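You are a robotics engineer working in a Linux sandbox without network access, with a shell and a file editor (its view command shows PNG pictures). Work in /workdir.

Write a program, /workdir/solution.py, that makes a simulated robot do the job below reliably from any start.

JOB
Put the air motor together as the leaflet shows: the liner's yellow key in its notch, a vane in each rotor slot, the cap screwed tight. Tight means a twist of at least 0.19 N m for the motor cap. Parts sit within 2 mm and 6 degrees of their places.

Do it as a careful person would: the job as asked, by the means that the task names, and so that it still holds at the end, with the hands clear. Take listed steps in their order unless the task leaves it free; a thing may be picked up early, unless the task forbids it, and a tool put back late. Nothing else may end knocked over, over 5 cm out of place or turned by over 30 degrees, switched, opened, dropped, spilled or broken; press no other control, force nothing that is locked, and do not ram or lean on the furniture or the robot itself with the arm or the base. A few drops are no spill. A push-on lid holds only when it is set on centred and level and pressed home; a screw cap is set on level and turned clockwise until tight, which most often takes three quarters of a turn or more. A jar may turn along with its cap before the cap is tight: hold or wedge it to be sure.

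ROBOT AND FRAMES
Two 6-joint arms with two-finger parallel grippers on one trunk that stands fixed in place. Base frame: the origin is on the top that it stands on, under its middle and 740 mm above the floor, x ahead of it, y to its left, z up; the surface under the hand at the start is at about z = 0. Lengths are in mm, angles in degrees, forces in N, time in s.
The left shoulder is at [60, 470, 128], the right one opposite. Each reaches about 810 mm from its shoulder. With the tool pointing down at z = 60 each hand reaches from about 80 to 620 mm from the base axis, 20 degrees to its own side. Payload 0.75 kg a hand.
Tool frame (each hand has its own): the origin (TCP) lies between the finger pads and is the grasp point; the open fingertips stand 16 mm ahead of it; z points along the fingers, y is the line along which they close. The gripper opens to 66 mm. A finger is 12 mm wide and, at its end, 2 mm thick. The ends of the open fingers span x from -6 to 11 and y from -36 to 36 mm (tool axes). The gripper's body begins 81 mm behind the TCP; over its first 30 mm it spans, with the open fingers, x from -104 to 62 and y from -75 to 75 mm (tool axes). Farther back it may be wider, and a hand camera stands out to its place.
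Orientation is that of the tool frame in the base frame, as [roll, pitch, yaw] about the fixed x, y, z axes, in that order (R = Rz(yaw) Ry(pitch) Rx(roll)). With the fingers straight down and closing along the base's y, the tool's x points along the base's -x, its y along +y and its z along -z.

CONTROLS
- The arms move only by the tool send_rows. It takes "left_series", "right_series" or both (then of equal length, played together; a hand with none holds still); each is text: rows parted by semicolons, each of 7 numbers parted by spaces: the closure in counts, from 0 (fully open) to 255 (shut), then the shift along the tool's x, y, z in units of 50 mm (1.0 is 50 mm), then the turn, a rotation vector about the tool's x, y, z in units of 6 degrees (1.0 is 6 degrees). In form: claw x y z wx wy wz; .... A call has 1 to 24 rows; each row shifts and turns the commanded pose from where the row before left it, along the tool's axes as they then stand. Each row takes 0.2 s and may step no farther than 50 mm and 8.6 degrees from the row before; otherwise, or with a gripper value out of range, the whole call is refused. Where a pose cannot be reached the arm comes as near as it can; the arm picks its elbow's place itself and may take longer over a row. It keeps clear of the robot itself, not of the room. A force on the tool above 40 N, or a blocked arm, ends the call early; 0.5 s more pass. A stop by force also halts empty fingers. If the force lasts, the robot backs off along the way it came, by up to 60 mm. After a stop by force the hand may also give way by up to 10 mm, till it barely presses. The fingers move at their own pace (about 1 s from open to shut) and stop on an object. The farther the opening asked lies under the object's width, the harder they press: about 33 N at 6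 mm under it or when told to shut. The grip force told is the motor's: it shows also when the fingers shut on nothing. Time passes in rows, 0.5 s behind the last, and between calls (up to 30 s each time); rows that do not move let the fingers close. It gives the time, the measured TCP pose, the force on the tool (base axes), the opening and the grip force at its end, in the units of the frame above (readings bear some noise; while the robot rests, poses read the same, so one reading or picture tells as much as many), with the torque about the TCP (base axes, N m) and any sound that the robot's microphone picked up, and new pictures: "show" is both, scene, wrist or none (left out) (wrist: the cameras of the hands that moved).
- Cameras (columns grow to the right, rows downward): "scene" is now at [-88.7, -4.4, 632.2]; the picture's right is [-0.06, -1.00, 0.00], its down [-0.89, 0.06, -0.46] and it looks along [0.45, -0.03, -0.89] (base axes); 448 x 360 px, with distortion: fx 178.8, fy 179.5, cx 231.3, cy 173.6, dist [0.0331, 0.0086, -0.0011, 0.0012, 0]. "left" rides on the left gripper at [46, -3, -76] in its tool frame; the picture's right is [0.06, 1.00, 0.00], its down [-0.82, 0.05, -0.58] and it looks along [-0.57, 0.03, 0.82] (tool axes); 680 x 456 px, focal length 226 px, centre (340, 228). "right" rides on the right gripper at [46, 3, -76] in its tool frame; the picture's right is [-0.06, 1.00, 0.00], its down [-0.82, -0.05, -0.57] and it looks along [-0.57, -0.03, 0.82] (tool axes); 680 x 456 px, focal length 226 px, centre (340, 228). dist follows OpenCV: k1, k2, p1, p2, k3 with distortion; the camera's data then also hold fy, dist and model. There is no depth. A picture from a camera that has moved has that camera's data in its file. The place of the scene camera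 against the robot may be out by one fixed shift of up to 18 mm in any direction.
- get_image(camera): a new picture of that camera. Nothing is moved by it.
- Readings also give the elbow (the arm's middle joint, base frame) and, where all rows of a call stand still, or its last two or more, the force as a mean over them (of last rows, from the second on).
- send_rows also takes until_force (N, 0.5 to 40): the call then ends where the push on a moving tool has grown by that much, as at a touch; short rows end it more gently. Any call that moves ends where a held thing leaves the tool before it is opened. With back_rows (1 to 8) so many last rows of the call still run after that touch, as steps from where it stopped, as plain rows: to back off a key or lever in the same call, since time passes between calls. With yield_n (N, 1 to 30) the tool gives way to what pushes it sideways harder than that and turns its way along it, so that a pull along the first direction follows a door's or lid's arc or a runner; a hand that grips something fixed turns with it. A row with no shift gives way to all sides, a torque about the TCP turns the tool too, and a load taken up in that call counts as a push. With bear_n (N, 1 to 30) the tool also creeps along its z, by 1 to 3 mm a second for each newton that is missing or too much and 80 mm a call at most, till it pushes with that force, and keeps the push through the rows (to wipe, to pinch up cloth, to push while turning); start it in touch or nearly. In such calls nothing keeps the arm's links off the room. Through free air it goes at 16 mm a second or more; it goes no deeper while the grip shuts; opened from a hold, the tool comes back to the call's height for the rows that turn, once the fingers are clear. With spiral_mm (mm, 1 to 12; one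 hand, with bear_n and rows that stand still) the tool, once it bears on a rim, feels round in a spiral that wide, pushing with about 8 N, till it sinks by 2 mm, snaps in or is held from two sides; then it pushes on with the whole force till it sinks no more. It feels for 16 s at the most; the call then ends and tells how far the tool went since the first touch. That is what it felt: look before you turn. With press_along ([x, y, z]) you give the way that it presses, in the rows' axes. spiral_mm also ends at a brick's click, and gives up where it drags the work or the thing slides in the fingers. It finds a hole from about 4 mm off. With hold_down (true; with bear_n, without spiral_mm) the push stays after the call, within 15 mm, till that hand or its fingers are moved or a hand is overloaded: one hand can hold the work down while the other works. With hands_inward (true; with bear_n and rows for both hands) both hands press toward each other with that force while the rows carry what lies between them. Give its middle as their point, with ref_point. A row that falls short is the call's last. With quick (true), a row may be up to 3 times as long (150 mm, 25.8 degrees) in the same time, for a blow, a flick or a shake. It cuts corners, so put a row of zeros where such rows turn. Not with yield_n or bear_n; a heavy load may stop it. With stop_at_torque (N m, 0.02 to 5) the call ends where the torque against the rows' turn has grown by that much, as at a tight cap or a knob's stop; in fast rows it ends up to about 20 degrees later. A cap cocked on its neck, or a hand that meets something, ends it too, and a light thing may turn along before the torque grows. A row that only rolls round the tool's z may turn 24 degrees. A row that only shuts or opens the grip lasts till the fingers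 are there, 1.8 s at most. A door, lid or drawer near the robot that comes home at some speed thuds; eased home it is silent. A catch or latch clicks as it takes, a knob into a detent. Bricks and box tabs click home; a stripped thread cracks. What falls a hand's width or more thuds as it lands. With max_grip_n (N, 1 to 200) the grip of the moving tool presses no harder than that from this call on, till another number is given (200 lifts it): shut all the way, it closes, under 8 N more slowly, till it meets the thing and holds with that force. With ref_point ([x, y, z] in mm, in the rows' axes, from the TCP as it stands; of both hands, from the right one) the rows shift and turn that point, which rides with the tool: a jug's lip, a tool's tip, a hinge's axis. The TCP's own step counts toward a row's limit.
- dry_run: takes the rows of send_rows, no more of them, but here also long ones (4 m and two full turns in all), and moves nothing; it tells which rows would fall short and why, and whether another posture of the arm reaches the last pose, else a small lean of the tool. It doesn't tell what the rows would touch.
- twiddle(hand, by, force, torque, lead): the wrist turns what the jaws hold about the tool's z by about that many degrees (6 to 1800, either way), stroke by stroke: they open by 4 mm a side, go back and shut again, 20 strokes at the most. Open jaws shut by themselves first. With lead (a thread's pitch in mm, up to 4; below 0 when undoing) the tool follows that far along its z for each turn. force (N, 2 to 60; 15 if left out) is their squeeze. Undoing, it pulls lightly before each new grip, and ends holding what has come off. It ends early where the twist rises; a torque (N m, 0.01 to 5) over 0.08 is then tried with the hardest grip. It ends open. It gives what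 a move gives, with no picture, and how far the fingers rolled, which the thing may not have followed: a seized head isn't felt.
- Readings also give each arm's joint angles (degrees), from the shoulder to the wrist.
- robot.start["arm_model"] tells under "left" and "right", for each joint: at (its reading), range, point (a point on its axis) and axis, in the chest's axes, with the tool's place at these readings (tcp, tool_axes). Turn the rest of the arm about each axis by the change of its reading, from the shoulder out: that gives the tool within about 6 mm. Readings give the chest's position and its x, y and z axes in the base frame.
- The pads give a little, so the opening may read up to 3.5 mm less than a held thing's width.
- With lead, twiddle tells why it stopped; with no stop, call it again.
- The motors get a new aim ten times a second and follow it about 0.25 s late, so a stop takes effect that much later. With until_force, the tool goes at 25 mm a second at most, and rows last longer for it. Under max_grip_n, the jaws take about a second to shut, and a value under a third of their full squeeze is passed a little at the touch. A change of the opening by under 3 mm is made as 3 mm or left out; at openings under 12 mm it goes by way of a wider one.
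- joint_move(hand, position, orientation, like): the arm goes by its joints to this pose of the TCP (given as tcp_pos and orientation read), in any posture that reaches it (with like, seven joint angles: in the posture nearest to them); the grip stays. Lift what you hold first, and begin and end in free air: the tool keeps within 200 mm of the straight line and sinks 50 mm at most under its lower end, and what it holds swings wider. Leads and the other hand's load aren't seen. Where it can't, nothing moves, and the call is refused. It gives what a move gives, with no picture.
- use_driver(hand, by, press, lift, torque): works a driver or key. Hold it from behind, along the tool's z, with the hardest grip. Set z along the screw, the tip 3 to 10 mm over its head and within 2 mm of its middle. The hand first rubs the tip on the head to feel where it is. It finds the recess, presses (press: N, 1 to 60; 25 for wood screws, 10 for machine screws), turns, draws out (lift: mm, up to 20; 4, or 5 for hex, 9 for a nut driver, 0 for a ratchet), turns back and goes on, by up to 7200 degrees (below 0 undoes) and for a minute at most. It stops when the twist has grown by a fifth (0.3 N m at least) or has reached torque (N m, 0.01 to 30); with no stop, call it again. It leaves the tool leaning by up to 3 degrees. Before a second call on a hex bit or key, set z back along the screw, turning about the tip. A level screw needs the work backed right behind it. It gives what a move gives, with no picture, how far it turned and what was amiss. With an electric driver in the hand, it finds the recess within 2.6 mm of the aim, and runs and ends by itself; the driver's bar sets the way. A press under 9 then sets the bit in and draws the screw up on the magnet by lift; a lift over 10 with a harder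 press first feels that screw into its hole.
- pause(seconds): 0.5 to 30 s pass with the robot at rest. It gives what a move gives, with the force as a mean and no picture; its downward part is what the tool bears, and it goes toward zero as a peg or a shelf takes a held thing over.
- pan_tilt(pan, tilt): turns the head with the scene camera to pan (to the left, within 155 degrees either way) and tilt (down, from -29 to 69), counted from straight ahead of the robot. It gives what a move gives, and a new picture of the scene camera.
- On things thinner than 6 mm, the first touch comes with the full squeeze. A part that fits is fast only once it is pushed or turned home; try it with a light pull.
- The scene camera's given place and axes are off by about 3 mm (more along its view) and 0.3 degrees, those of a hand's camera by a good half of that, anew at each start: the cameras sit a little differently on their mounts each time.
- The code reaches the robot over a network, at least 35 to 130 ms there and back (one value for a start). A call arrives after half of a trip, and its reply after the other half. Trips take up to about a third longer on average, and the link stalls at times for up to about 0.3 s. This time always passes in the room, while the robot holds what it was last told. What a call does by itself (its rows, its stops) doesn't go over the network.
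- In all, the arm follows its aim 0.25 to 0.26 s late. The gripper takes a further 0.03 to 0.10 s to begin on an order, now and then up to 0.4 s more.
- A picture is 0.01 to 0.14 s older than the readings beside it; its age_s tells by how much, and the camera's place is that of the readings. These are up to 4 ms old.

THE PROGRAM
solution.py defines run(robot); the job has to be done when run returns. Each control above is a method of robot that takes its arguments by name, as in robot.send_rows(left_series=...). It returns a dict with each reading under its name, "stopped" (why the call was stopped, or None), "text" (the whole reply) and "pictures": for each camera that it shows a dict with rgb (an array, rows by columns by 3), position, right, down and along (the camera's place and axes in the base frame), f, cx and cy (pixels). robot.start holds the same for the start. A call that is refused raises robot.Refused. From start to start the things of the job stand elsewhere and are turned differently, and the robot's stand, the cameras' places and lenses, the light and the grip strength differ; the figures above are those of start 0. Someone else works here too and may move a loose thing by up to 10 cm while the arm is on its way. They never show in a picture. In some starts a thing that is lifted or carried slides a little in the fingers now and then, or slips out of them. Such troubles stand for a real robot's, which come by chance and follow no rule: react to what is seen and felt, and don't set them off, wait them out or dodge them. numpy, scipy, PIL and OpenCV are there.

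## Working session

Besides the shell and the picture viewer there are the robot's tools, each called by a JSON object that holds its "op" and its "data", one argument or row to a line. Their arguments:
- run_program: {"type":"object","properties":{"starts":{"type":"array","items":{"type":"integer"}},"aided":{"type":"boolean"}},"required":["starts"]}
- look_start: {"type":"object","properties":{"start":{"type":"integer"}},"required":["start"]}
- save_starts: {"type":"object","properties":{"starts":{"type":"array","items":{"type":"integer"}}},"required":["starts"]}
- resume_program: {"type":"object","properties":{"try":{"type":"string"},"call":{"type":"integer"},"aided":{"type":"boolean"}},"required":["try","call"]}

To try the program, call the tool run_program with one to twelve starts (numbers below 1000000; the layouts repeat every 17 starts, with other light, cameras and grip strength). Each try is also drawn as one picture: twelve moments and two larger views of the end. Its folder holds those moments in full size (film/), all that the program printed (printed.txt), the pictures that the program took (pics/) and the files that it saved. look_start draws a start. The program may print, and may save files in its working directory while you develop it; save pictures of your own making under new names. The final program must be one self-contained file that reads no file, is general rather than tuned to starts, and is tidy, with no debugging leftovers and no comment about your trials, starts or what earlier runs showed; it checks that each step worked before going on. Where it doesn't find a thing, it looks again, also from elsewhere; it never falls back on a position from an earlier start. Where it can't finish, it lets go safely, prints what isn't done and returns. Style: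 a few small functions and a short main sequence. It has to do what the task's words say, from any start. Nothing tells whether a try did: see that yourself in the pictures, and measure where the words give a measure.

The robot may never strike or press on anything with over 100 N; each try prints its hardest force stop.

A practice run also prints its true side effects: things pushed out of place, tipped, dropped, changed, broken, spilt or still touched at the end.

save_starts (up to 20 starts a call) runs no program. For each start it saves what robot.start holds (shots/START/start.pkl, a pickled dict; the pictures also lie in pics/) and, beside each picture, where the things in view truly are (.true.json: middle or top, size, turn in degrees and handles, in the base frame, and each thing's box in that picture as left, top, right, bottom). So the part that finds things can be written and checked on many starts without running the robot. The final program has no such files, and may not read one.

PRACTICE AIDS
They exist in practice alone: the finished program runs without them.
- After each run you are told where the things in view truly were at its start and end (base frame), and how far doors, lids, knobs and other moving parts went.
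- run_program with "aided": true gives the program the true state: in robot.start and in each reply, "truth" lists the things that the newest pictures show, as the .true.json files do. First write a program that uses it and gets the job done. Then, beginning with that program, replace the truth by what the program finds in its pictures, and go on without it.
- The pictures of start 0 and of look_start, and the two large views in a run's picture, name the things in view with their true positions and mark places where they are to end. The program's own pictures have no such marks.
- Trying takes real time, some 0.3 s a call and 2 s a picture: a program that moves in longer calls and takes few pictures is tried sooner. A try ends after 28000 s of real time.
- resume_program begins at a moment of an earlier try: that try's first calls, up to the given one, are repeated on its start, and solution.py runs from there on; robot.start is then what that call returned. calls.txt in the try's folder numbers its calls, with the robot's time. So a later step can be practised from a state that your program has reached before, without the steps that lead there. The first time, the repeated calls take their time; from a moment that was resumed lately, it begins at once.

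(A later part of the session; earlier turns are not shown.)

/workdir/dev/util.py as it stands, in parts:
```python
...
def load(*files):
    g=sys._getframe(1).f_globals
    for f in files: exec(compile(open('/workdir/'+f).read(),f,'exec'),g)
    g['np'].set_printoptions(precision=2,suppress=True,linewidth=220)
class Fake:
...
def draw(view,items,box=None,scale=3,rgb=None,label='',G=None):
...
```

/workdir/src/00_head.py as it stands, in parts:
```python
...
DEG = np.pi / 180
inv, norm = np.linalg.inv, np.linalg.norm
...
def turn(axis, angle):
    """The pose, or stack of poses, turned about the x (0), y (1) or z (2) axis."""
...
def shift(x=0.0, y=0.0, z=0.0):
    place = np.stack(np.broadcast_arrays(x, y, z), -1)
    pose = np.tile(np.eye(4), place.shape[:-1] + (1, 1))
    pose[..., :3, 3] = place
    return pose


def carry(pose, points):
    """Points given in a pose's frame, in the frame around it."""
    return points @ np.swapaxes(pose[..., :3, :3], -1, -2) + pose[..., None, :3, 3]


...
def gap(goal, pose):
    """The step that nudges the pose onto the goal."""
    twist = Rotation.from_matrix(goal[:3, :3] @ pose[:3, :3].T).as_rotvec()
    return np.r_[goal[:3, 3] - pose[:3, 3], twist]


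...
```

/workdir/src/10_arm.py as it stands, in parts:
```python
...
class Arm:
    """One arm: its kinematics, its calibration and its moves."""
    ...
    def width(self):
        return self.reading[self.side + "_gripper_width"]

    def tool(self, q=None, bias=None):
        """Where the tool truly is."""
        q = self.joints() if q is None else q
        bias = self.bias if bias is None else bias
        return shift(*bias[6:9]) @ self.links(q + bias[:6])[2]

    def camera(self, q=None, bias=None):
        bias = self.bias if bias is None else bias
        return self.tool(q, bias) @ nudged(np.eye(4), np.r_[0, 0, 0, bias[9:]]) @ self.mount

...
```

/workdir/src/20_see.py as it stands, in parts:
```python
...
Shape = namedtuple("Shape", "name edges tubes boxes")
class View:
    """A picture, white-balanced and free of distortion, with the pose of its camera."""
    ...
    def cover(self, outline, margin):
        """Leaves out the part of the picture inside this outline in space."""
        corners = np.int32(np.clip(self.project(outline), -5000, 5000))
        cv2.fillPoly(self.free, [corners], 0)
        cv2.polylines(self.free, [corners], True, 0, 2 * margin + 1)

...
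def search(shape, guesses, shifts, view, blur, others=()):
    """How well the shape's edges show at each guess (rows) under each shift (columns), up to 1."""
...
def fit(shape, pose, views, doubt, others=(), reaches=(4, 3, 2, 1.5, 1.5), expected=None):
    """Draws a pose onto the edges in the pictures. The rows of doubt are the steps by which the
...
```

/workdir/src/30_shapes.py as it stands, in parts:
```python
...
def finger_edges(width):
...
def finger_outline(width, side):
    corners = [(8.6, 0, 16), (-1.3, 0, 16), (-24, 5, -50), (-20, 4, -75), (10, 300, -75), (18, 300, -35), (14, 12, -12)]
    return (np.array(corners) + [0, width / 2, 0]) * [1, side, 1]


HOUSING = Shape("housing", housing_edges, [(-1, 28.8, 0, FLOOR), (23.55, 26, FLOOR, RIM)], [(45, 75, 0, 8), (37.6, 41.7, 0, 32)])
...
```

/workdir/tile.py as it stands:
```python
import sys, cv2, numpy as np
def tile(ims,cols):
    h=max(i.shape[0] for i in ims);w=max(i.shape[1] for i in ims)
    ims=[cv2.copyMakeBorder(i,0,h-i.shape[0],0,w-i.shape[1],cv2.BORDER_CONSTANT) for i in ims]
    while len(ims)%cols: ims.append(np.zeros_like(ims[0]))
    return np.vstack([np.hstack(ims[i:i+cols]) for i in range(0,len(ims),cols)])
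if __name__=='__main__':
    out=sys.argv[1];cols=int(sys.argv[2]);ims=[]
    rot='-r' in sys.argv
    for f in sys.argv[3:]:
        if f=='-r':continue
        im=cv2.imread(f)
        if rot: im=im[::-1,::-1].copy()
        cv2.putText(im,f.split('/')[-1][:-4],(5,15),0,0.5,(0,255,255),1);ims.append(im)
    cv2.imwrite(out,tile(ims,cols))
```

```bash
cd /workdir; cat src/20_see.py src/30_shapes.py; cat dev/util.py dev/t1.py
```

```text
# ------------------------------------------------------------------ seeing

GREY, TINT = 0, 1  # a picture's channels: brightness, and blue minus red; the table is 1 and 0
Shape = namedtuple("Shape", "name edges tubes boxes")


class View:
    """A picture, white-balanced and free of distortion, with the pose of its camera."""

    def __init__(self, picture, pose, white):
        self.pose, self.eye = pose, pose[:3, 3]
        self.focus = np.array([picture["f"], picture.get("fy", picture["f"])])
        self.centre = np.array([picture["cx"], picture["cy"]]) - 0.5
        rgb = picture["rgb"].astype(np.float32) / np.float32(white)
        if "dist" in picture:
            lens = np.vstack([np.column_stack([np.diag(self.focus), self.centre]), [0, 0, 1]])
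            rgb = cv2.undistort(rgb, lens, np.array(picture["dist"], float))
        self.image = cv2.GaussianBlur(np.dstack([rgb.mean(2), rgb[..., 2] - rgb[..., 0]]), (0, 0), 0.6)
        self.free = np.pad(np.ones(np.subtract(rgb.shape[:2], 8), np.uint8), 4)

    def project(self, points):
        seen = (points - self.eye) @ self.pose[:3, :3]
        return seen[..., :2] / np.maximum(seen[..., 2:], 1) * self.focus + self.centre

    def cover(self, outline, margin):
        """Leaves out the part of the picture inside this outline in space."""
        corners = np.int32(np.clip(self.project(outline), -5000, 5000))
        cv2.fillPoly(self.free, [corners], 0)
        cv2.polylines(self.free, [corners], True, 0, 2 * margin + 1)

    def pixels(self, spots):
        """Rows and columns of the pixels at these spots, kept inside the picture."""
        whole = np.clip(np.rint(spots), 0, np.array(self.free.shape[::-1]) - 1).astype(int)
        return whole[..., 1], whole[..., 0]

    def normals(self, points, tangents):
        """Where edge points show, and the direction across the edge there."""
        spots = self.project(points)
        along = self.project(points + 0.1 * tangents) - spots
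        along /= norm(along, axis=-1, keepdims=True) + 1e-9
        return spots, np.stack([-along[..., 1], along[..., 0]], -1)

    def seek(self, spots, normals, kinds, reach):
        """How far along each normal the picture's edge lies, and how strong it is."""
        steps = np.arange(-reach - 1, reach + 1.01, 0.5)
        line = spots[:, None] + steps[:, None] * normals[:, None]
        beside = normals[:, None, ::-1] * [1, -1]
        profile = sum(cv2.remap(self.image, np.float32(line + k * beside), None, cv2.INTER_CUBIC) for k in (-1, 0, 1))
        each = np.arange(len(spots))
        profile = profile[each, :, kinds[:, 0].astype(int)] / 3
        slope, steps = profile[:, 2:] - profile[:, :-2], steps[2:-2]
        slope = np.where(kinds[:, 1:] == 0, np.abs(slope), slope * kinds[:, 1:])
        before, at, after = slope[:, :-2], slope[:, 1:-1], slope[:, 2:]
        peaks = np.maximum(at, 0) * (at >= before) * (at >= after)
        best = each, np.argmax(peaks * np.exp(-0.5 * (steps / reach) ** 2), 1)
        fine = 0.25 * (before - after)[best] / np.minimum((before - 2 * at + after)[best], -1e-6)
        return steps[best[1]] + np.clip(fine, -0.5, 0.5), peaks[best]

    def slopes(self, blur):
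        """The direction of the picture's slope where it has an edge, fading to zero where it has none."""
        image = cv2.GaussianBlur(self.image, (0, 0), blur)
        slope = np.stack([cv2.Sobel(image, -1, 1, 0), cv2.Sobel(image, -1, 0, 1)], -1) * blur / 8
        return slope / np.sqrt((slope ** 2).sum(-1, keepdims=True) + 0.03 ** 2) * self.free[..., None, None]


def edge(points, tangents, kind):
    """Rows of point, tangent and kind. The kind is a channel and the sign of its step on crossing
    the edge to the right of the tangent, as seen by the camera; 0 stands for either sign."""
    return np.column_stack([points, np.broadcast_to(tangents, points.shape), np.tile(kind, (len(points), 1))])


def line(a, b, kind, count=12):
    a, b = np.array(a, float), np.array(b, float)
    return edge(np.linspace(a, b, count + 2)[1:-1], (b - a) / norm(b - a), kind)


def outline(corners, kind, count=12):
    return np.vstack([line(a, b, kind, count) for a, b in zip(corners, np.roll(corners, -1, 0))])


def rectangle(x, y, z, kind, count=16):
    return outline([(x, y, z), (-x, y, z), (-x, -y, z), (x, -y, z)], kind, count)


def ring(eye, radius, z, kind, half=0, x=0.0):
    """A circle, or its half near to (1) or far from (-1) the eye. Its kind counts outward."""
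    angle = np.linspace(0, 2 * np.pi, int(16 + 2 * radius), endpoint=False)
    out = np.column_stack([np.cos(angle), np.sin(angle), 0 * angle])
    points = out * radius + [x, 0, z]
    rows = edge(points, np.cross([0, 0, np.sign(eye[2] - z)], out), kind)
    return rows[half * ((eye - points) * out).sum(1) >= 0]


def flanks(eye, radius, bottom, top, kind):
    """The two sides of a cylinder's silhouette. Their kind counts outward."""
    spread = np.arccos(min(1, radius / np.hypot(*eye[:2])))
    (x, y), (u, v) = [radius * np.array([np.cos(a), np.sin(a)]) for a in np.arctan2(eye[1], eye[0]) + [spread, -spread]]
    count = int(spread * (top - bottom) / 3)
    return np.vstack([line((x, y, bottom), (x, y, top), kind, count), line((u, v, top), (u, v, bottom), kind, count)])


def inside(shape, points, margin):
    """Which points, given in the shape's frame, lie in it or within the margin of it."""
    x, y, z = np.moveaxis(points, -1, 0)
    hit = np.zeros(x.shape, bool)
    for bore, radius, bottom, top in shape.tubes:
        distance = np.hypot(x, y)
        hit |= (distance > bore - margin) & (distance < radius + margin) & (z > bottom - margin) & (z < top + margin)
    for length, width, bottom, top in shape.boxes:
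        hit |= (np.abs(x) < length + margin) & (np.abs(y) < width + margin) & (z > bottom - margin) & (z < top + margin)
    return hit


def visible_edges(shape, pose, view, others):
    """The shape's edges, in its frame, that neither it nor the other things hide."""
    rows = shape.edges(carry(inv(pose), view.eye[None])[0])
    points = carry(pose, rows[:, :3])
    rays = view.eye - points
    rays = points[:, None] + (rays / norm(rays, axis=1, keepdims=True))[:, None] * np.arange(1.5, 110, 1.5)[:, None]
    hidden = inside(shape, carry(inv(pose), rays), -0.3)
    for other, place in others:
        hidden[:, 1:] |= inside(other, carry(inv(place), rays[:, 1:]), 0.3)
    return rows[~hidden.any(1)]


def search(shape, guesses, shifts, view, blur, others=()):
    """How well the shape's edges show at each guess (rows) under each shift (columns), up to 1."""
    slopes, scores = view.slopes(blur), []
    for guess in guesses:
        rows = visible_edges(shape, guess, view, others)
        points = carry(guess, rows[:, :3])
        normals = view.normals(points, rows[:, 3:6] @ guess[:3, :3].T)[1]
        at = view.pixels(view.project(points + shifts[:, None]))
        slope = slopes[(*at, rows[:, 6].astype(int))]
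        across = (slope * normals).sum(-1)
        match = np.where(rows[:, 7] == 0, 2 * across ** 2 - (slope ** 2).sum(-1), across * rows[:, 7])
        scores.append(match.sum(1) / (0.7 * view.free[at].sum(1) + 0.3 * len(rows) + 1))
    return np.array(scores)


def fit(shape, pose, views, doubt, others=(), reaches=(4, 3, 2, 1.5, 1.5), expected=None):
    """Draws a pose onto the edges in the pictures. The rows of doubt are the steps by which the
    expected pose may be off. Gives the pose, the share of its edges found, and how firmly."""
    expected = pose if expected is None else expected
    prior = inv(doubt.T @ doubt + np.diag([1e-3] * 3 + [1e-7] * 3))
    for reach in reaches:
        firmness, pull, found = np.zeros((6, 6)), prior @ gap(expected, pose), [[False] * 3]
        for view in views:
            rows = visible_edges(shape, pose, view, others)
            rows = rows[view.free[view.pixels(view.project(carry(pose, rows[:, :3])))] > 0]
            if not len(rows):
                continue
            spots, normals = view.normals(carry(pose, rows[:, :3]), rows[:, 3:6] @ pose[:3, :3].T)
            offset, strength = view.seek(spots, normals, rows[:, 6:], reach)
            moved = [view.project(carry(nudged(pose, step), rows[:, :3])) - spots for step in np.eye(6) * 1e-4]
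            slope = (np.array(moved) * normals).sum(-1) / 1e-4
            weight = strength ** 2 / (strength ** 2 + 0.04 ** 2) / (1 + (3 * offset / reach) ** 2)
            firmness += (slope * weight) @ slope.T
            pull += slope @ (weight * offset)
            found.append((strength > 0.025) & (np.abs(offset) < 0.9))
        pose = nudged(pose, np.linalg.solve(firmness + prior, pull))
    return pose, np.concatenate(found).mean(), firmness


# ------------------------------------------------------------------ the things

BLUE, WARM, DARK, EITHER = (TINT, -1), (TINT, 1), (GREY, 1), (GREY, 0)  # what lies inside an edge
NOT_BLUE = WARM
FLOOR, RIM, ROTOR_TOP, LINER_TOP = 62.3, 74.8, 95.8, 96.3  # heights in the housing


def housing_edges(eye):
    blue = np.vstack([ring(eye, 28.8, 32, BLUE), flanks(eye, 28.8, 32, 63, BLUE), ring(eye, 28.8, 63, BLUE, -1),
                      ring(eye, 26, RIM, BLUE, -1), ring(eye, 23.55, RIM, NOT_BLUE, 1),
                      ring(eye, 22.7, FLOOR, NOT_BLUE, -1), ring(eye, 4.95, FLOOR, BLUE)])
    at_notch = (blue[:, 0] < -15) & (np.abs(blue[:, 1]) < 7) & (blue[:, 2] > 60)
    return np.vstack([rectangle(45, 75, 8, EITHER), rectangle(37.6, 41.7, 32, EITHER), blue[~at_notch]])


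def rotor_edges(eye):
    slot = np.vstack([line((7, -2.8, 43.5), (17, -2.8, 43.5), EITHER, 5), line((17, 2.8, 43.5), (7, 2.8, 43.5), EITHER, 5)])
    body = np.vstack([ring(eye, 17, 43.5, EITHER), ring(eye, 17, 10, EITHER)])
    body = body[np.abs(body[:, :2]).min(1) > 3]
    return np.vstack([body, flanks(eye, 17, 10, 43.5, EITHER), ring(eye, 4, 53, EITHER),
                      *(turned(slot, k * np.pi / 2) for k in range(4))])


def turned(rows, angle):
    spin = turn(2, angle)[:3, :3].T
    return np.column_stack([rows[:, :3] @ spin, rows[:, 3:6] @ spin, rows[:, 6:]])


def liner_edges(eye):
    return np.vstack([ring(eye, 22.75, 34, DARK, -1), ring(eye, 19, 34, EITHER, x=1.5), ring(eye, 22.75, 0, DARK, 1),
                      flanks(eye, 22.75, 0, 34, DARK)])


def plate_edges(eye):
    return np.vstack([ring(eye, 22.7, 10, WARM, -1), ring(eye, 22.7, 0, WARM, 1), flanks(eye, 22.7, 0, 10, WARM),
                      ring(eye, 11, 10, BLUE)])


def cap_edges(eye):
    return np.vstack([ring(eye, 29.3, 43, BLUE, -1), ring(eye, 29.3, 0, BLUE, 1), flanks(eye, 29.3, 0, 43, BLUE),
                      ring(eye, 7.8, 43, EITHER)])


def finger_edges(width):
    rows = []
    for side in (1, -1):
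        far, near = np.array([-1.3, side * width / 2, 16]), np.array([8.6, side * width / 2, 16])
        for a, b in ((far + [-16.3, side * 4.5, -45], far), (far, near),
                     (near + [0, side * 1.9, 0], near + [4.8, side * 12.6, -24])):
            rows.append(line(*(a, b)[::-side], DARK))
    return np.vstack(rows)


def finger_outline(width, side):
    corners = [(8.6, 0, 16), (-1.3, 0, 16), (-24, 5, -50), (-20, 4, -75), (10, 300, -75), (18, 300, -35), (14, 12, -12)]
    return (np.array(corners) + [0, width / 2, 0]) * [1, side, 1]


HOUSING = Shape("housing", housing_edges, [(-1, 28.8, 0, FLOOR), (23.55, 26, FLOOR, RIM)], [(45, 75, 0, 8), (37.6, 41.7, 0, 32)])
ROTOR = Shape("rotor", rotor_edges, [(-1, 17, 10, 43.5), (-1, 4, 0, 53)], [])
LINER = Shape("liner", liner_edges, [(20.5, 22.75, 0, 34)], [])
PLATE = Shape("end plate", plate_edges, [(5, 22.7, 0, 10)], [])
CAP = Shape("cap", cap_edges, [(7.8, 29.3, 0, 43)], [])


import sys,pickle,json,glob,time
sys.path.insert(0,'/workdir')
from tile import tile
def load(*files):
    g=sys._getframe(1).f_globals
    for f in files: exec(compile(open('/workdir/'+f).read(),f,'exec'),g)
    g['np'].set_printoptions(precision=2,suppress=True,linewidth=220)
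class Fake:
    def __init__(s,start): s.start=start
def draw(view,items,box=None,scale=3,rgb=None,label='',G=None):
    import numpy as np,cv2
    g=G or sys._getframe(1).f_globals
    pts=[]
    for shape,pose,others in items:
        rows=g['visible_edges'](shape,pose,view,others);P=g['carry'](pose,rows[:,:3]);sp,n=view.normals(P,rows[:,3:6]@pose[:3,:3].T)
        ok=view.free[view.pixels(sp)]>0
        if ok.any():
            o,st=view.seek(sp[ok],n[ok],rows[ok,6:],1.5);pts.append(np.c_[sp[ok],(st>.025)&(np.abs(o)<.9)])
    pts=np.vstack(pts) if pts else np.zeros((0,3))
    if rgb is None: rgb=view.rgb
    if box is None or len(box)==2:
        w,h=box or (200,150);c=(pts[:,:2].min(0)+pts[:,:2].max(0))/2 if len(pts) else np.array([340,150])
        box=(int(np.clip(c[0]-w/2,0,rgb.shape[1]-w)),int(np.clip(c[1]-h/2,0,rgb.shape[0]-h)),w,h)
    x,y,w,h=box
    im=cv2.resize((255*(rgb[y:y+h,x:x+w,::-1]/255.)**.8).astype(np.uint8),None,fx=scale,fy=scale,interpolation=cv2.INTER_CUBIC)
    for u,v,k in pts: cv2.circle(im,tuple(np.int32(((np.array([u-x,v-y])+.5)*scale-.5)*8)),8,(0,255,0) if k else (0,0,255),-1,16,3)
    cv2.putText(im,label,(4,14),0,.5,(0,255,255),1);return im
import pickle,time
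np.set_printoptions(precision=2,suppress=True,linewidth=200)
def trace(*a): pass
def run(robot):
    for side in ('left','right'):
        A=Arm(robot,side);s=A.sign
        for p,yaw,lean in (((300,30,125),0,0),((300,250,75),0,0),((280,-60,125),-50,25),((230,60,125),-60,0),((270,-90,125),-20,30),((260,-50,125),-100,0)):
            G=shift(p[0],p[1]*s,p[2])@downward(yaw*s*DEG,lean*DEG)
            out=np.r_[G[:2,3]-A.shoulder[:2],0];out/=norm(out);side_=np.cross([0,0,1],out);up=np.array([0,0,1.])
            F=np.array([out,side_,up])
            def show(t):
                e=gap(G,A.tool());print(t,F@e[:3],F@e[3:]/DEG,'lag',(A.aim-A.joints())/DEG)
            q=A.solve(G)
            cone=np.column_stack([(A.links(q+d)[1]-A.links(q)[1])[:3,3] for d in np.eye(6)[:3]*1e-4])/1e-4
            back=lambda *a:A.solve(shift(*-cone@np.array(a)*DEG)@G)
            A.swing(back(1.2,4.3,4.6))
            a=A.aim;b=back(.35,1.2,2.2)
            A.play([a+(b-a)*t for t in (.4,.75,1)]);print(side,p,(F@cone*DEG).ravel());show('B')
            W=np.array([1,1,.3])
            for k in range(4):
                e=gap(G,A.tool())[:3]*(.55,.55,.55,.7)[k]
                d=cone@nnls(cone*W[:,None],e*W)[0]
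                A.play([A.solve(shift(*d)@A.tool(A.aim))]);show('step')
            for k in range(2):
                A.play([A.solve(shift(z=-t)@A.tool(A.aim)) for t in (1.5,3)]);show('slide')
        A.swing(A.solve(shift(330,400*s,250)@downward(0)))
```

```bash
cd /workdir; cat dev/fing.py; ls runs/006_start3 runs/006_start3/pics | head -80; cat shots/3/pics/*scene*.true.json | head -80
```

```text
from util import *
load('src/00_head.py','src/10_arm.py','src/20_see.py')
def nominal(h): return shift(46.5,-2.8 if h=='left' else 2.8,-77.2 if h=='left' else -76.)@turn(2,(90+(-3.43 if h=='left' else 3.43))*DEG)@turn(0,-35.12*DEG)
D=[]
for s in range(17):
    d=pickle.load(open(f'shots/{s}/start.pkl','rb'))
    for h in ('left','right'): D.append((len(D),h,d['pictures'][h],66.1))
for r in pickle.load(open('runs/009_start3/log.pkl','rb'))[:6]:
    for h in ('left','right'): D.append((6+(h=='right'),h,r['pictures'][h],r[h+'_gripper_width']))
V=[(i,View(p,nominal(h),np.median(p['rgb'][:100].reshape(-1,3),0)),w,h) for i,h,p,w in D]
def edges(x,w):
    xa,xb,yi,yo,sxb,syb,sxa,sya=x
    out=[]
    for s in (1,-1):
        A=np.array([xa,s*(w/2+yi),16]);B=np.array([xb,s*(w/2+yi),16]);A2=A+[0,s*yo,0]
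        for a,b in ((B+np.array([sxb,s*syb,-1])*45,B),(B,A),(A2,A2+np.array([sxa,s*sya,-1])*24)):
            out.append(line(*((a,b) if s<0 else (b,a)),(GREY,1)))
    return np.vstack(out)
x=np.r_[7.7,-1.6,0,.5,-.3,.06,.3,.3,np.zeros(34*3)]
sig=np.r_[[3.]*8,np.ones(102)*1.];mu=x.copy()
for reach in (8,8,6,4,3,2,2,2):
    H=np.diag(sig**-2);g=-(x-mu)/sig**2;R=[]
    for i,v,w,h in V:
        E=edges(x[:8],w);sp,n=v.normals(E[:,:3]+x[8+3*i:][:3],E[:,3:6]);o,st=v.seek(sp,n,E[:,6:],reach)
        Jm=np.zeros((len(E),len(x)))
        for c in list(range(8))+list(range(8+3*i,11+3*i)):
            y=x.copy();y[c]+=1e-4;Jm[:,c]=((v.project(edges(y[:8],w)[:,:3]+y[8+3*i:][:3])-sp)*n).sum(1)/1e-4
        wt=st**2/(st**2+.1**2)/(1+(3*o/reach)**2)*4;H+=Jm.T@(Jm*wt[:,None]);g+=Jm.T@(wt*o);R.append(o)
    x+=np.linalg.solve(H,g)
R=np.array(R);np.set_printoptions(precision=3);print(x[:8]);np.set_printoptions(precision=2);print(np.median(R[:34],0).reshape(6,-1));print(np.median(np.abs(R),1));t=x[8:].reshape(17,2,3);print(t.reshape(17,6),t.mean(0),t.std(0))
runs/006_start3:
calls.txt
film
film.png
log.pkl
pics
printed.txt
solution.py

runs/006_start3/pics:
000_left.json
000_left.png
000_right.json
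000_right.png
000_scene.json
000_scene.png
019_left.json
019_left.png
022_left.json
022_left.png
026_left.json
026_left.png
030_left.json
030_left.png
033_left.json
033_left.png
037_left.json
037_left.png
041_left.json
041_left.png
045_left.json
045_left.png
048_left.json
048_left.png
054_left.json
054_left.png
058_left.json
058_left.png
062_left.json
062_left.png
066_left.json
066_left.png
070_left.json
070_left.png
073_left.json
073_left.png
077_left.json
077_left.png
081_left.json
081_left.png
085_left.json
085_left.png
088_left.json
088_left.png
092_left.json
092_left.png
096_left.json
096_left.png
100_left.json
100_left.png
106_right.json
106_right.png
109_right.json
109_right.png
113_right.json
113_right.png
116_right.json
116_right.png
120_right.json
120_right.png
123_right.json
123_right.png
127_right.json
127_right.png
130_right.json
130_right.png
136_right.json
136_right.png
139_right.json
139_right.png
{"time_s": 0.0, "things": [{"name": "slotted rotor", "centre": [165.0, 287.0, 27.0], "size": [34.0, 34.0, 53.0], "yaw": -98.0, "tilt": 0, "foot_top_z": [0.0, 53.0], "box": [130, 167, 146, 181]}, {"name": "rotor vane", "centre": [274.0, 266.0, 21.0], "size": [10.0, 3.0, 33.0], "yaw": -4.0, "tilt": 0, "foot_top_z": [4.0, 37.0]}, {"name": "rotor vane", "centre": [271.0, 230.0, 21.0], "size": [10.0, 3.0, 33.0], "yaw": -4.0, "tilt": 0, "foot_top_z": [4.0, 37.0]}, {"name": "rotor vane", "centre": [268.0, 194.0, 21.0], "size": [10.0, 3.0, 33.0], "yaw": -4.0, "tilt": 0, "foot_top_z": [4.0, 37.0]}, {"name": "cylinder liner", "centre": [423.0, 28.0, 17.0], "size": [46.0, 49.0, 34.0], "yaw": 101.0, "tilt": 0, "foot_top_z": [0.0, 34.0], "box": [213, 100, 226, 117]}, {"name": "brass end plate", "centre": [424.0, -190.0, 5.0], "size": [46.0, 46.0, 10.0], "yaw": 179.0, "tilt":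 0, "foot_top_z": [0.0, 10.0], "box": [270, 102, 284, 114]}, {"name": "motor cap", "centre": [132.0, -346.0, 22.0], "size": [59.0, 59.0, 43.0], "yaw": 150.0, "tilt": 0, "foot_top_z": [0.0, 43.0], "box": [326, 166, 352, 188]}, {"name": "vane block", "centre": [272.0, 246.0, 8.0], "size": [210.0, 50.0, 15.0], "yaw": -94.0, "tilt": 0, "foot_top_z": [0.0, 15.0], "box": [124, 138, 188, 156]}, {"name": "torch", "centre": [665.0, -470.0, 22.0], "size": [167.0, 44.0, 44.0], "yaw": -105.0, "tilt": 0, "foot_top_z": [0.0, 44.0], "handles": [[670.0, -447.0, 18.0]], "box": [318, 48, 365, 63]}, {"name": "leaflet", "centre": [635.0, 95.0, 133.0], "size": [420.0, 193.0, 265.0], "yaw": -86.0, "tilt": 0, "foot_top_z": [0.0, 265.0], "box": [117, -17, 258, 92]}, {"name": "notebook", "centre": [625.0, 480.0, 7.0], "size": [155.0, 210.0, 13.0], "yaw": -84.0, "tilt": 0, "foot_top_z": [0.0, 13.0], "box": [82, 48, 129, 95]}]}
```

View /workdir/start0/pics/000_scene.png

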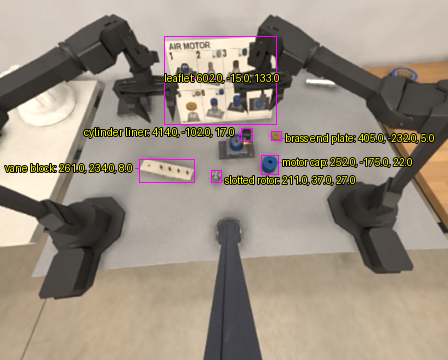

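```bash
cd /workdir; cat tile.py; P=runs/006_start3/pics; python3 tile.py view/a.png 3 $P/019_left.png $P/030_left.png $P/045_left.png $P/054_left.png $P/070_left.png $P/085_left.png $P/096_left.png $P/106_right.png $P/136_right.png
```

```text
import sys, cv2, numpy as np
def tile(ims,cols):
    h=max(i.shape[0] for i in ims);w=max(i.shape[1] for i in ims)
    ims=[cv2.copyMakeBorder(i,0,h-i.shape[0],0,w-i.shape[1],cv2.BORDER_CONSTANT) for i in ims]
    while len(ims)%cols: ims.append(np.zeros_like(ims[0]))
    return np.vstack([np.hstack(ims[i:i+cols]) for i in range(0,len(ims),cols)])
if __name__=='__main__':
    out=sys.argv[1];cols=int(sys.argv[2]);ims=[]
    rot='-r' in sys.argv
    for f in sys.argv[3:]:
        if f=='-r':continue
        im=cv2.imread(f)
        if rot: im=im[::-1,::-1].copy()
        cv2.putText(im,f.split('/')[-1][:-4],(5,15),0,0.5,(0,255,255),1);ims.append(im)
    cv2.imwrite(out,tile(ims,cols))
```

View /workdir/view/a.png

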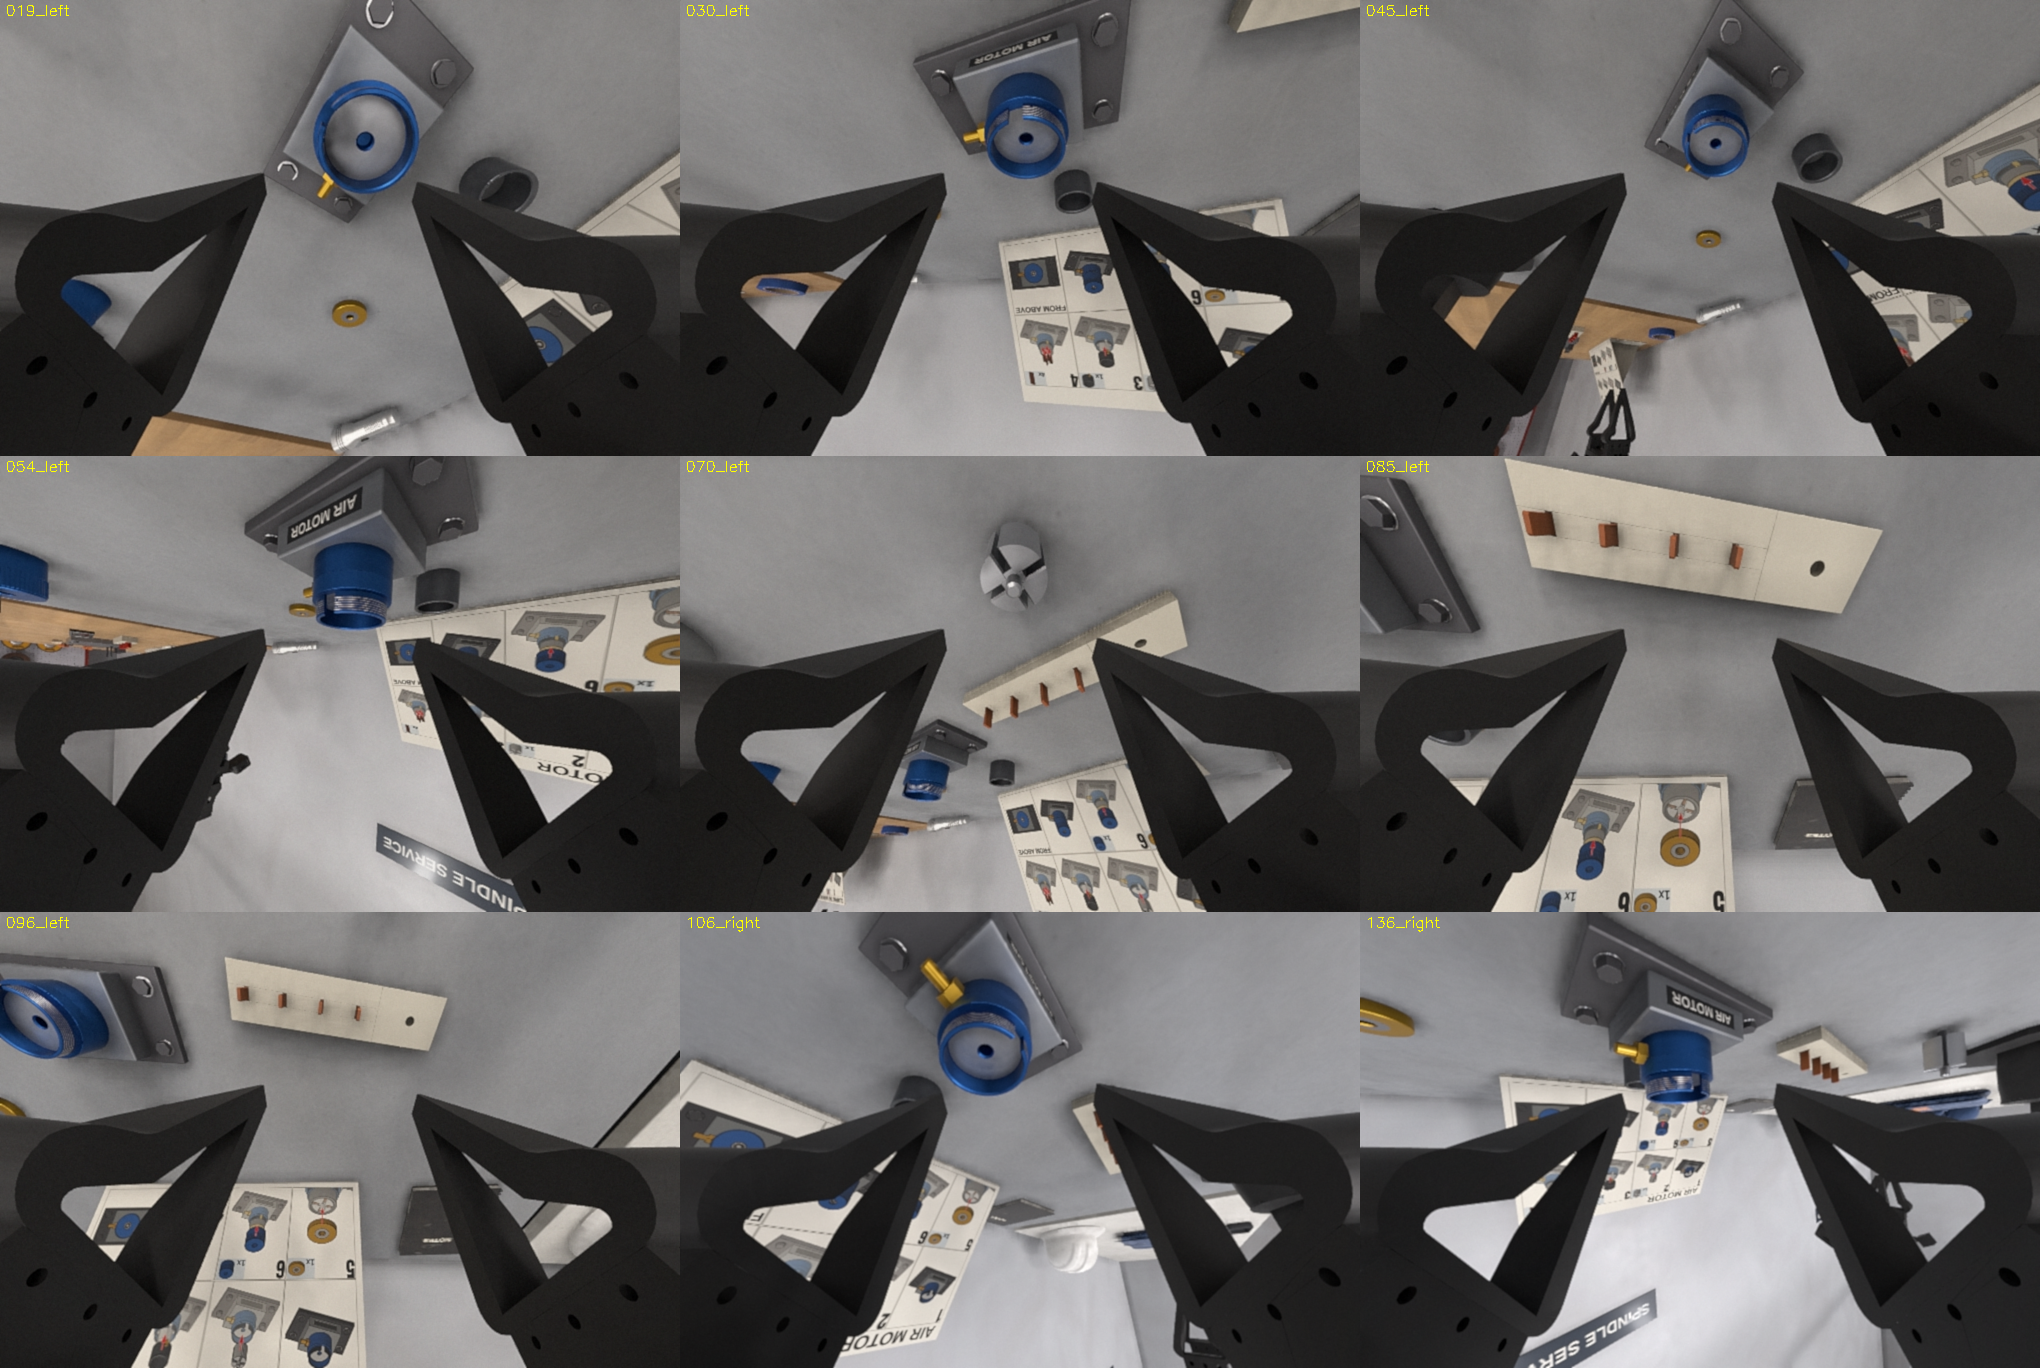

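```bash
cd /workdir; cat > dev/fit1.py <<'EOF'
from util import *
load('src/00_head.py','src/10_arm.py','src/20_see.py','src/30_shapes.py')
start,L,R=pickle.load(open('runs/006_start3/log.pkl','rb'))
print(len(L),len(R),L[0].keys())
ims=[]
for side,log in (('left',L),('right',R)):
    A=Arm(Fake(start),side);p=start['pictures'][side]
    white=np.median(p['rgb'][:150].reshape(-1,3),0)
    v=View(p,A.mount,white);t=time.time()
    F=Shape('f',lambda e:finger_edges(A.width()),[],[])
    pose,share,_=fit(F,np.eye(4),[v],np.diag([2,2,2,0,0,0.]),reaches=(8,8,6,4,3,2,2))
    A.mount=inv(pose)@A.mount;print(side,A.mount[:3,3],share,time.time()-t)
    for e in log[:9]:
        A.reading=e['r'];p=e['r']['pictures'][side]
        v=View(p,A.camera(),white);v.rgb=p['rgb']
        for s in (1,-1): v.cover(carry(A.tool(),finger_outline(A.width(),s)),3)
        t=time.time()
        g=np.mgrid[-40:41:2.5,-40:41:2.5,-15:16:5].reshape(3,-1).T
        G=[shift(295,1,0)@turn(2,a*DEG) for a in (-5,0,5)]
        S=search(HOUSING,G,g,v,2.0);i,j=np.unravel_index(S.argmax(),S.shape);t1=time.time()-t
        P=shift(*g[j])@G[i]
        P,share,firm=fit(HOUSING,P,[v],np.diag([10,10,10,.06,.06,.06]),reaches=(6,6,4,3,2,1.5,1.5))
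        print(S.max().round(2),g[j],i,gap(P,shift(295,1,0))*[1,1,1,57.3,57.3,57.3],round(share,2),round(t1,2),round(time.time()-t-t1,2))
        ims.append(draw(v,[(HOUSING,P,())],(240,200),2))
cv2.imwrite('view/a.png',tile(ims[:16],4))
EOF
python3 dev/fit1.py
```

```text
74 59 dict_keys(['C', 'qc', 'r'])
left [ 46.8   -3.09 -75.93] 0.96 0.008497953414916992Traceback (most recent call last):
  File "/workdir/dev/fit1.py", line 14, in <module>
    A.reading=e['r'];p=e['r']['pictures'][side]
                       ~~~~~~~~~~~~~~~~~~^^^^^^
KeyError: 'left'
```

```bash
cd /workdir; sed -i "s/for e in log\[:9\]:/for e in [e for e in log if side in e['r']['pictures']][:9]:/" dev/fit1.py; python3 dev/fit1.py
```

```text
74 59 dict_keys(['C', 'qc', 'r'])
left [ 46.8   -3.09 -75.93] 0.96 0.008343935012817383
0.82 [-2.5 -5.   0. ] 1 [-1.49 -6.41 -0.01 -1.09 -0.51 -0.73] 0.81 1.0 0.03
0.84 [-2.5 -5.   5. ] 1 [-0.78 -6.8   1.71 -1.04 -1.11 -0.68] 0.86 0.7 0.03
0.83 [-2.5 -5.   5. ] 1 [-1.09 -7.17  3.23 -1.03 -1.07 -0.69] 0.87 0.71 0.03
0.85 [-2.5 -7.5  0. ] 1 [-2.4  -7.01  1.1  -0.68 -0.84 -0.83] 0.91 0.73 0.03
0.84 [-2.5 -7.5  0. ] 1 [-1.16 -7.31  0.63 -0.74 -0.86 -0.74] 0.9 0.77 0.03
0.81 [-2.5 -5.   5. ] 1 [-0.76 -6.93  1.63 -1.24 -0.69 -0.5 ] 0.85 0.79 0.03
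0.76 [-2.5 -5.   5. ] 1 [-0.93 -6.9   1.39 -1.18 -0.48 -0.42] 0.75 0.78 0.03
0.86 [-2.5 -5.   5. ] 1 [-0.91 -7.65  2.91 -0.85 -0.68 -0.76] 0.9 0.75 0.03
0.9 [-2.5 -7.5  5. ] 1 [-2.18 -8.1   4.85 -0.5  -0.13 -0.66] 0.86 0.8 0.03
right [ 46.17   2.78 -75.43] 0.88 0.008203268051147461
0.74 [ 2.5 -7.5  5. ] 1 [ 2.56 -8.66  1.62 -1.17  0.02  1.07] 0.82 0.71 0.03
0.64 [  2.5 -10.    5. ] 1 [ 5.27 -7.77 -0.6  -1.31 -0.15  0.97] 0.79 0.81 0.03
0.76 [  5. -10.   5.] 1 [  4.45 -10.58   3.17  -1.6   -0.13   0.74] 0.89 0.77 0.03
0.82 [  0. -10.   5.] 1 [  0.69 -11.2    3.72  -1.35   0.53   1.25] 0.89 0.75 0.03
0.75 [ 0.  -7.5  5. ] 1 [ 0.69 -7.51  2.78 -0.48  0.67  1.71] 0.75 0.86 0.02
0.77 [ 2.5 -7.5  5. ] 1 [ 0.49 -7.99  4.32 -0.73  0.76  1.77] 0.8 0.73 0.03
0.78 [  0. -10.   5.] 1 [  1.54 -10.21   0.94  -1.19   0.16   1.  ] 0.8 0.7 0.03
0.79 [ -2.5 -15.   10. ] 1 [ -0.51 -13.05   0.81  -1.52   1.01   1.05] 0.73 0.84 0.03
0.62 [12.5 -2.5 10. ] 2 [14.7  -3.78  9.89 -0.14 -0.88  1.27] 0.66 0.55 0.03
```

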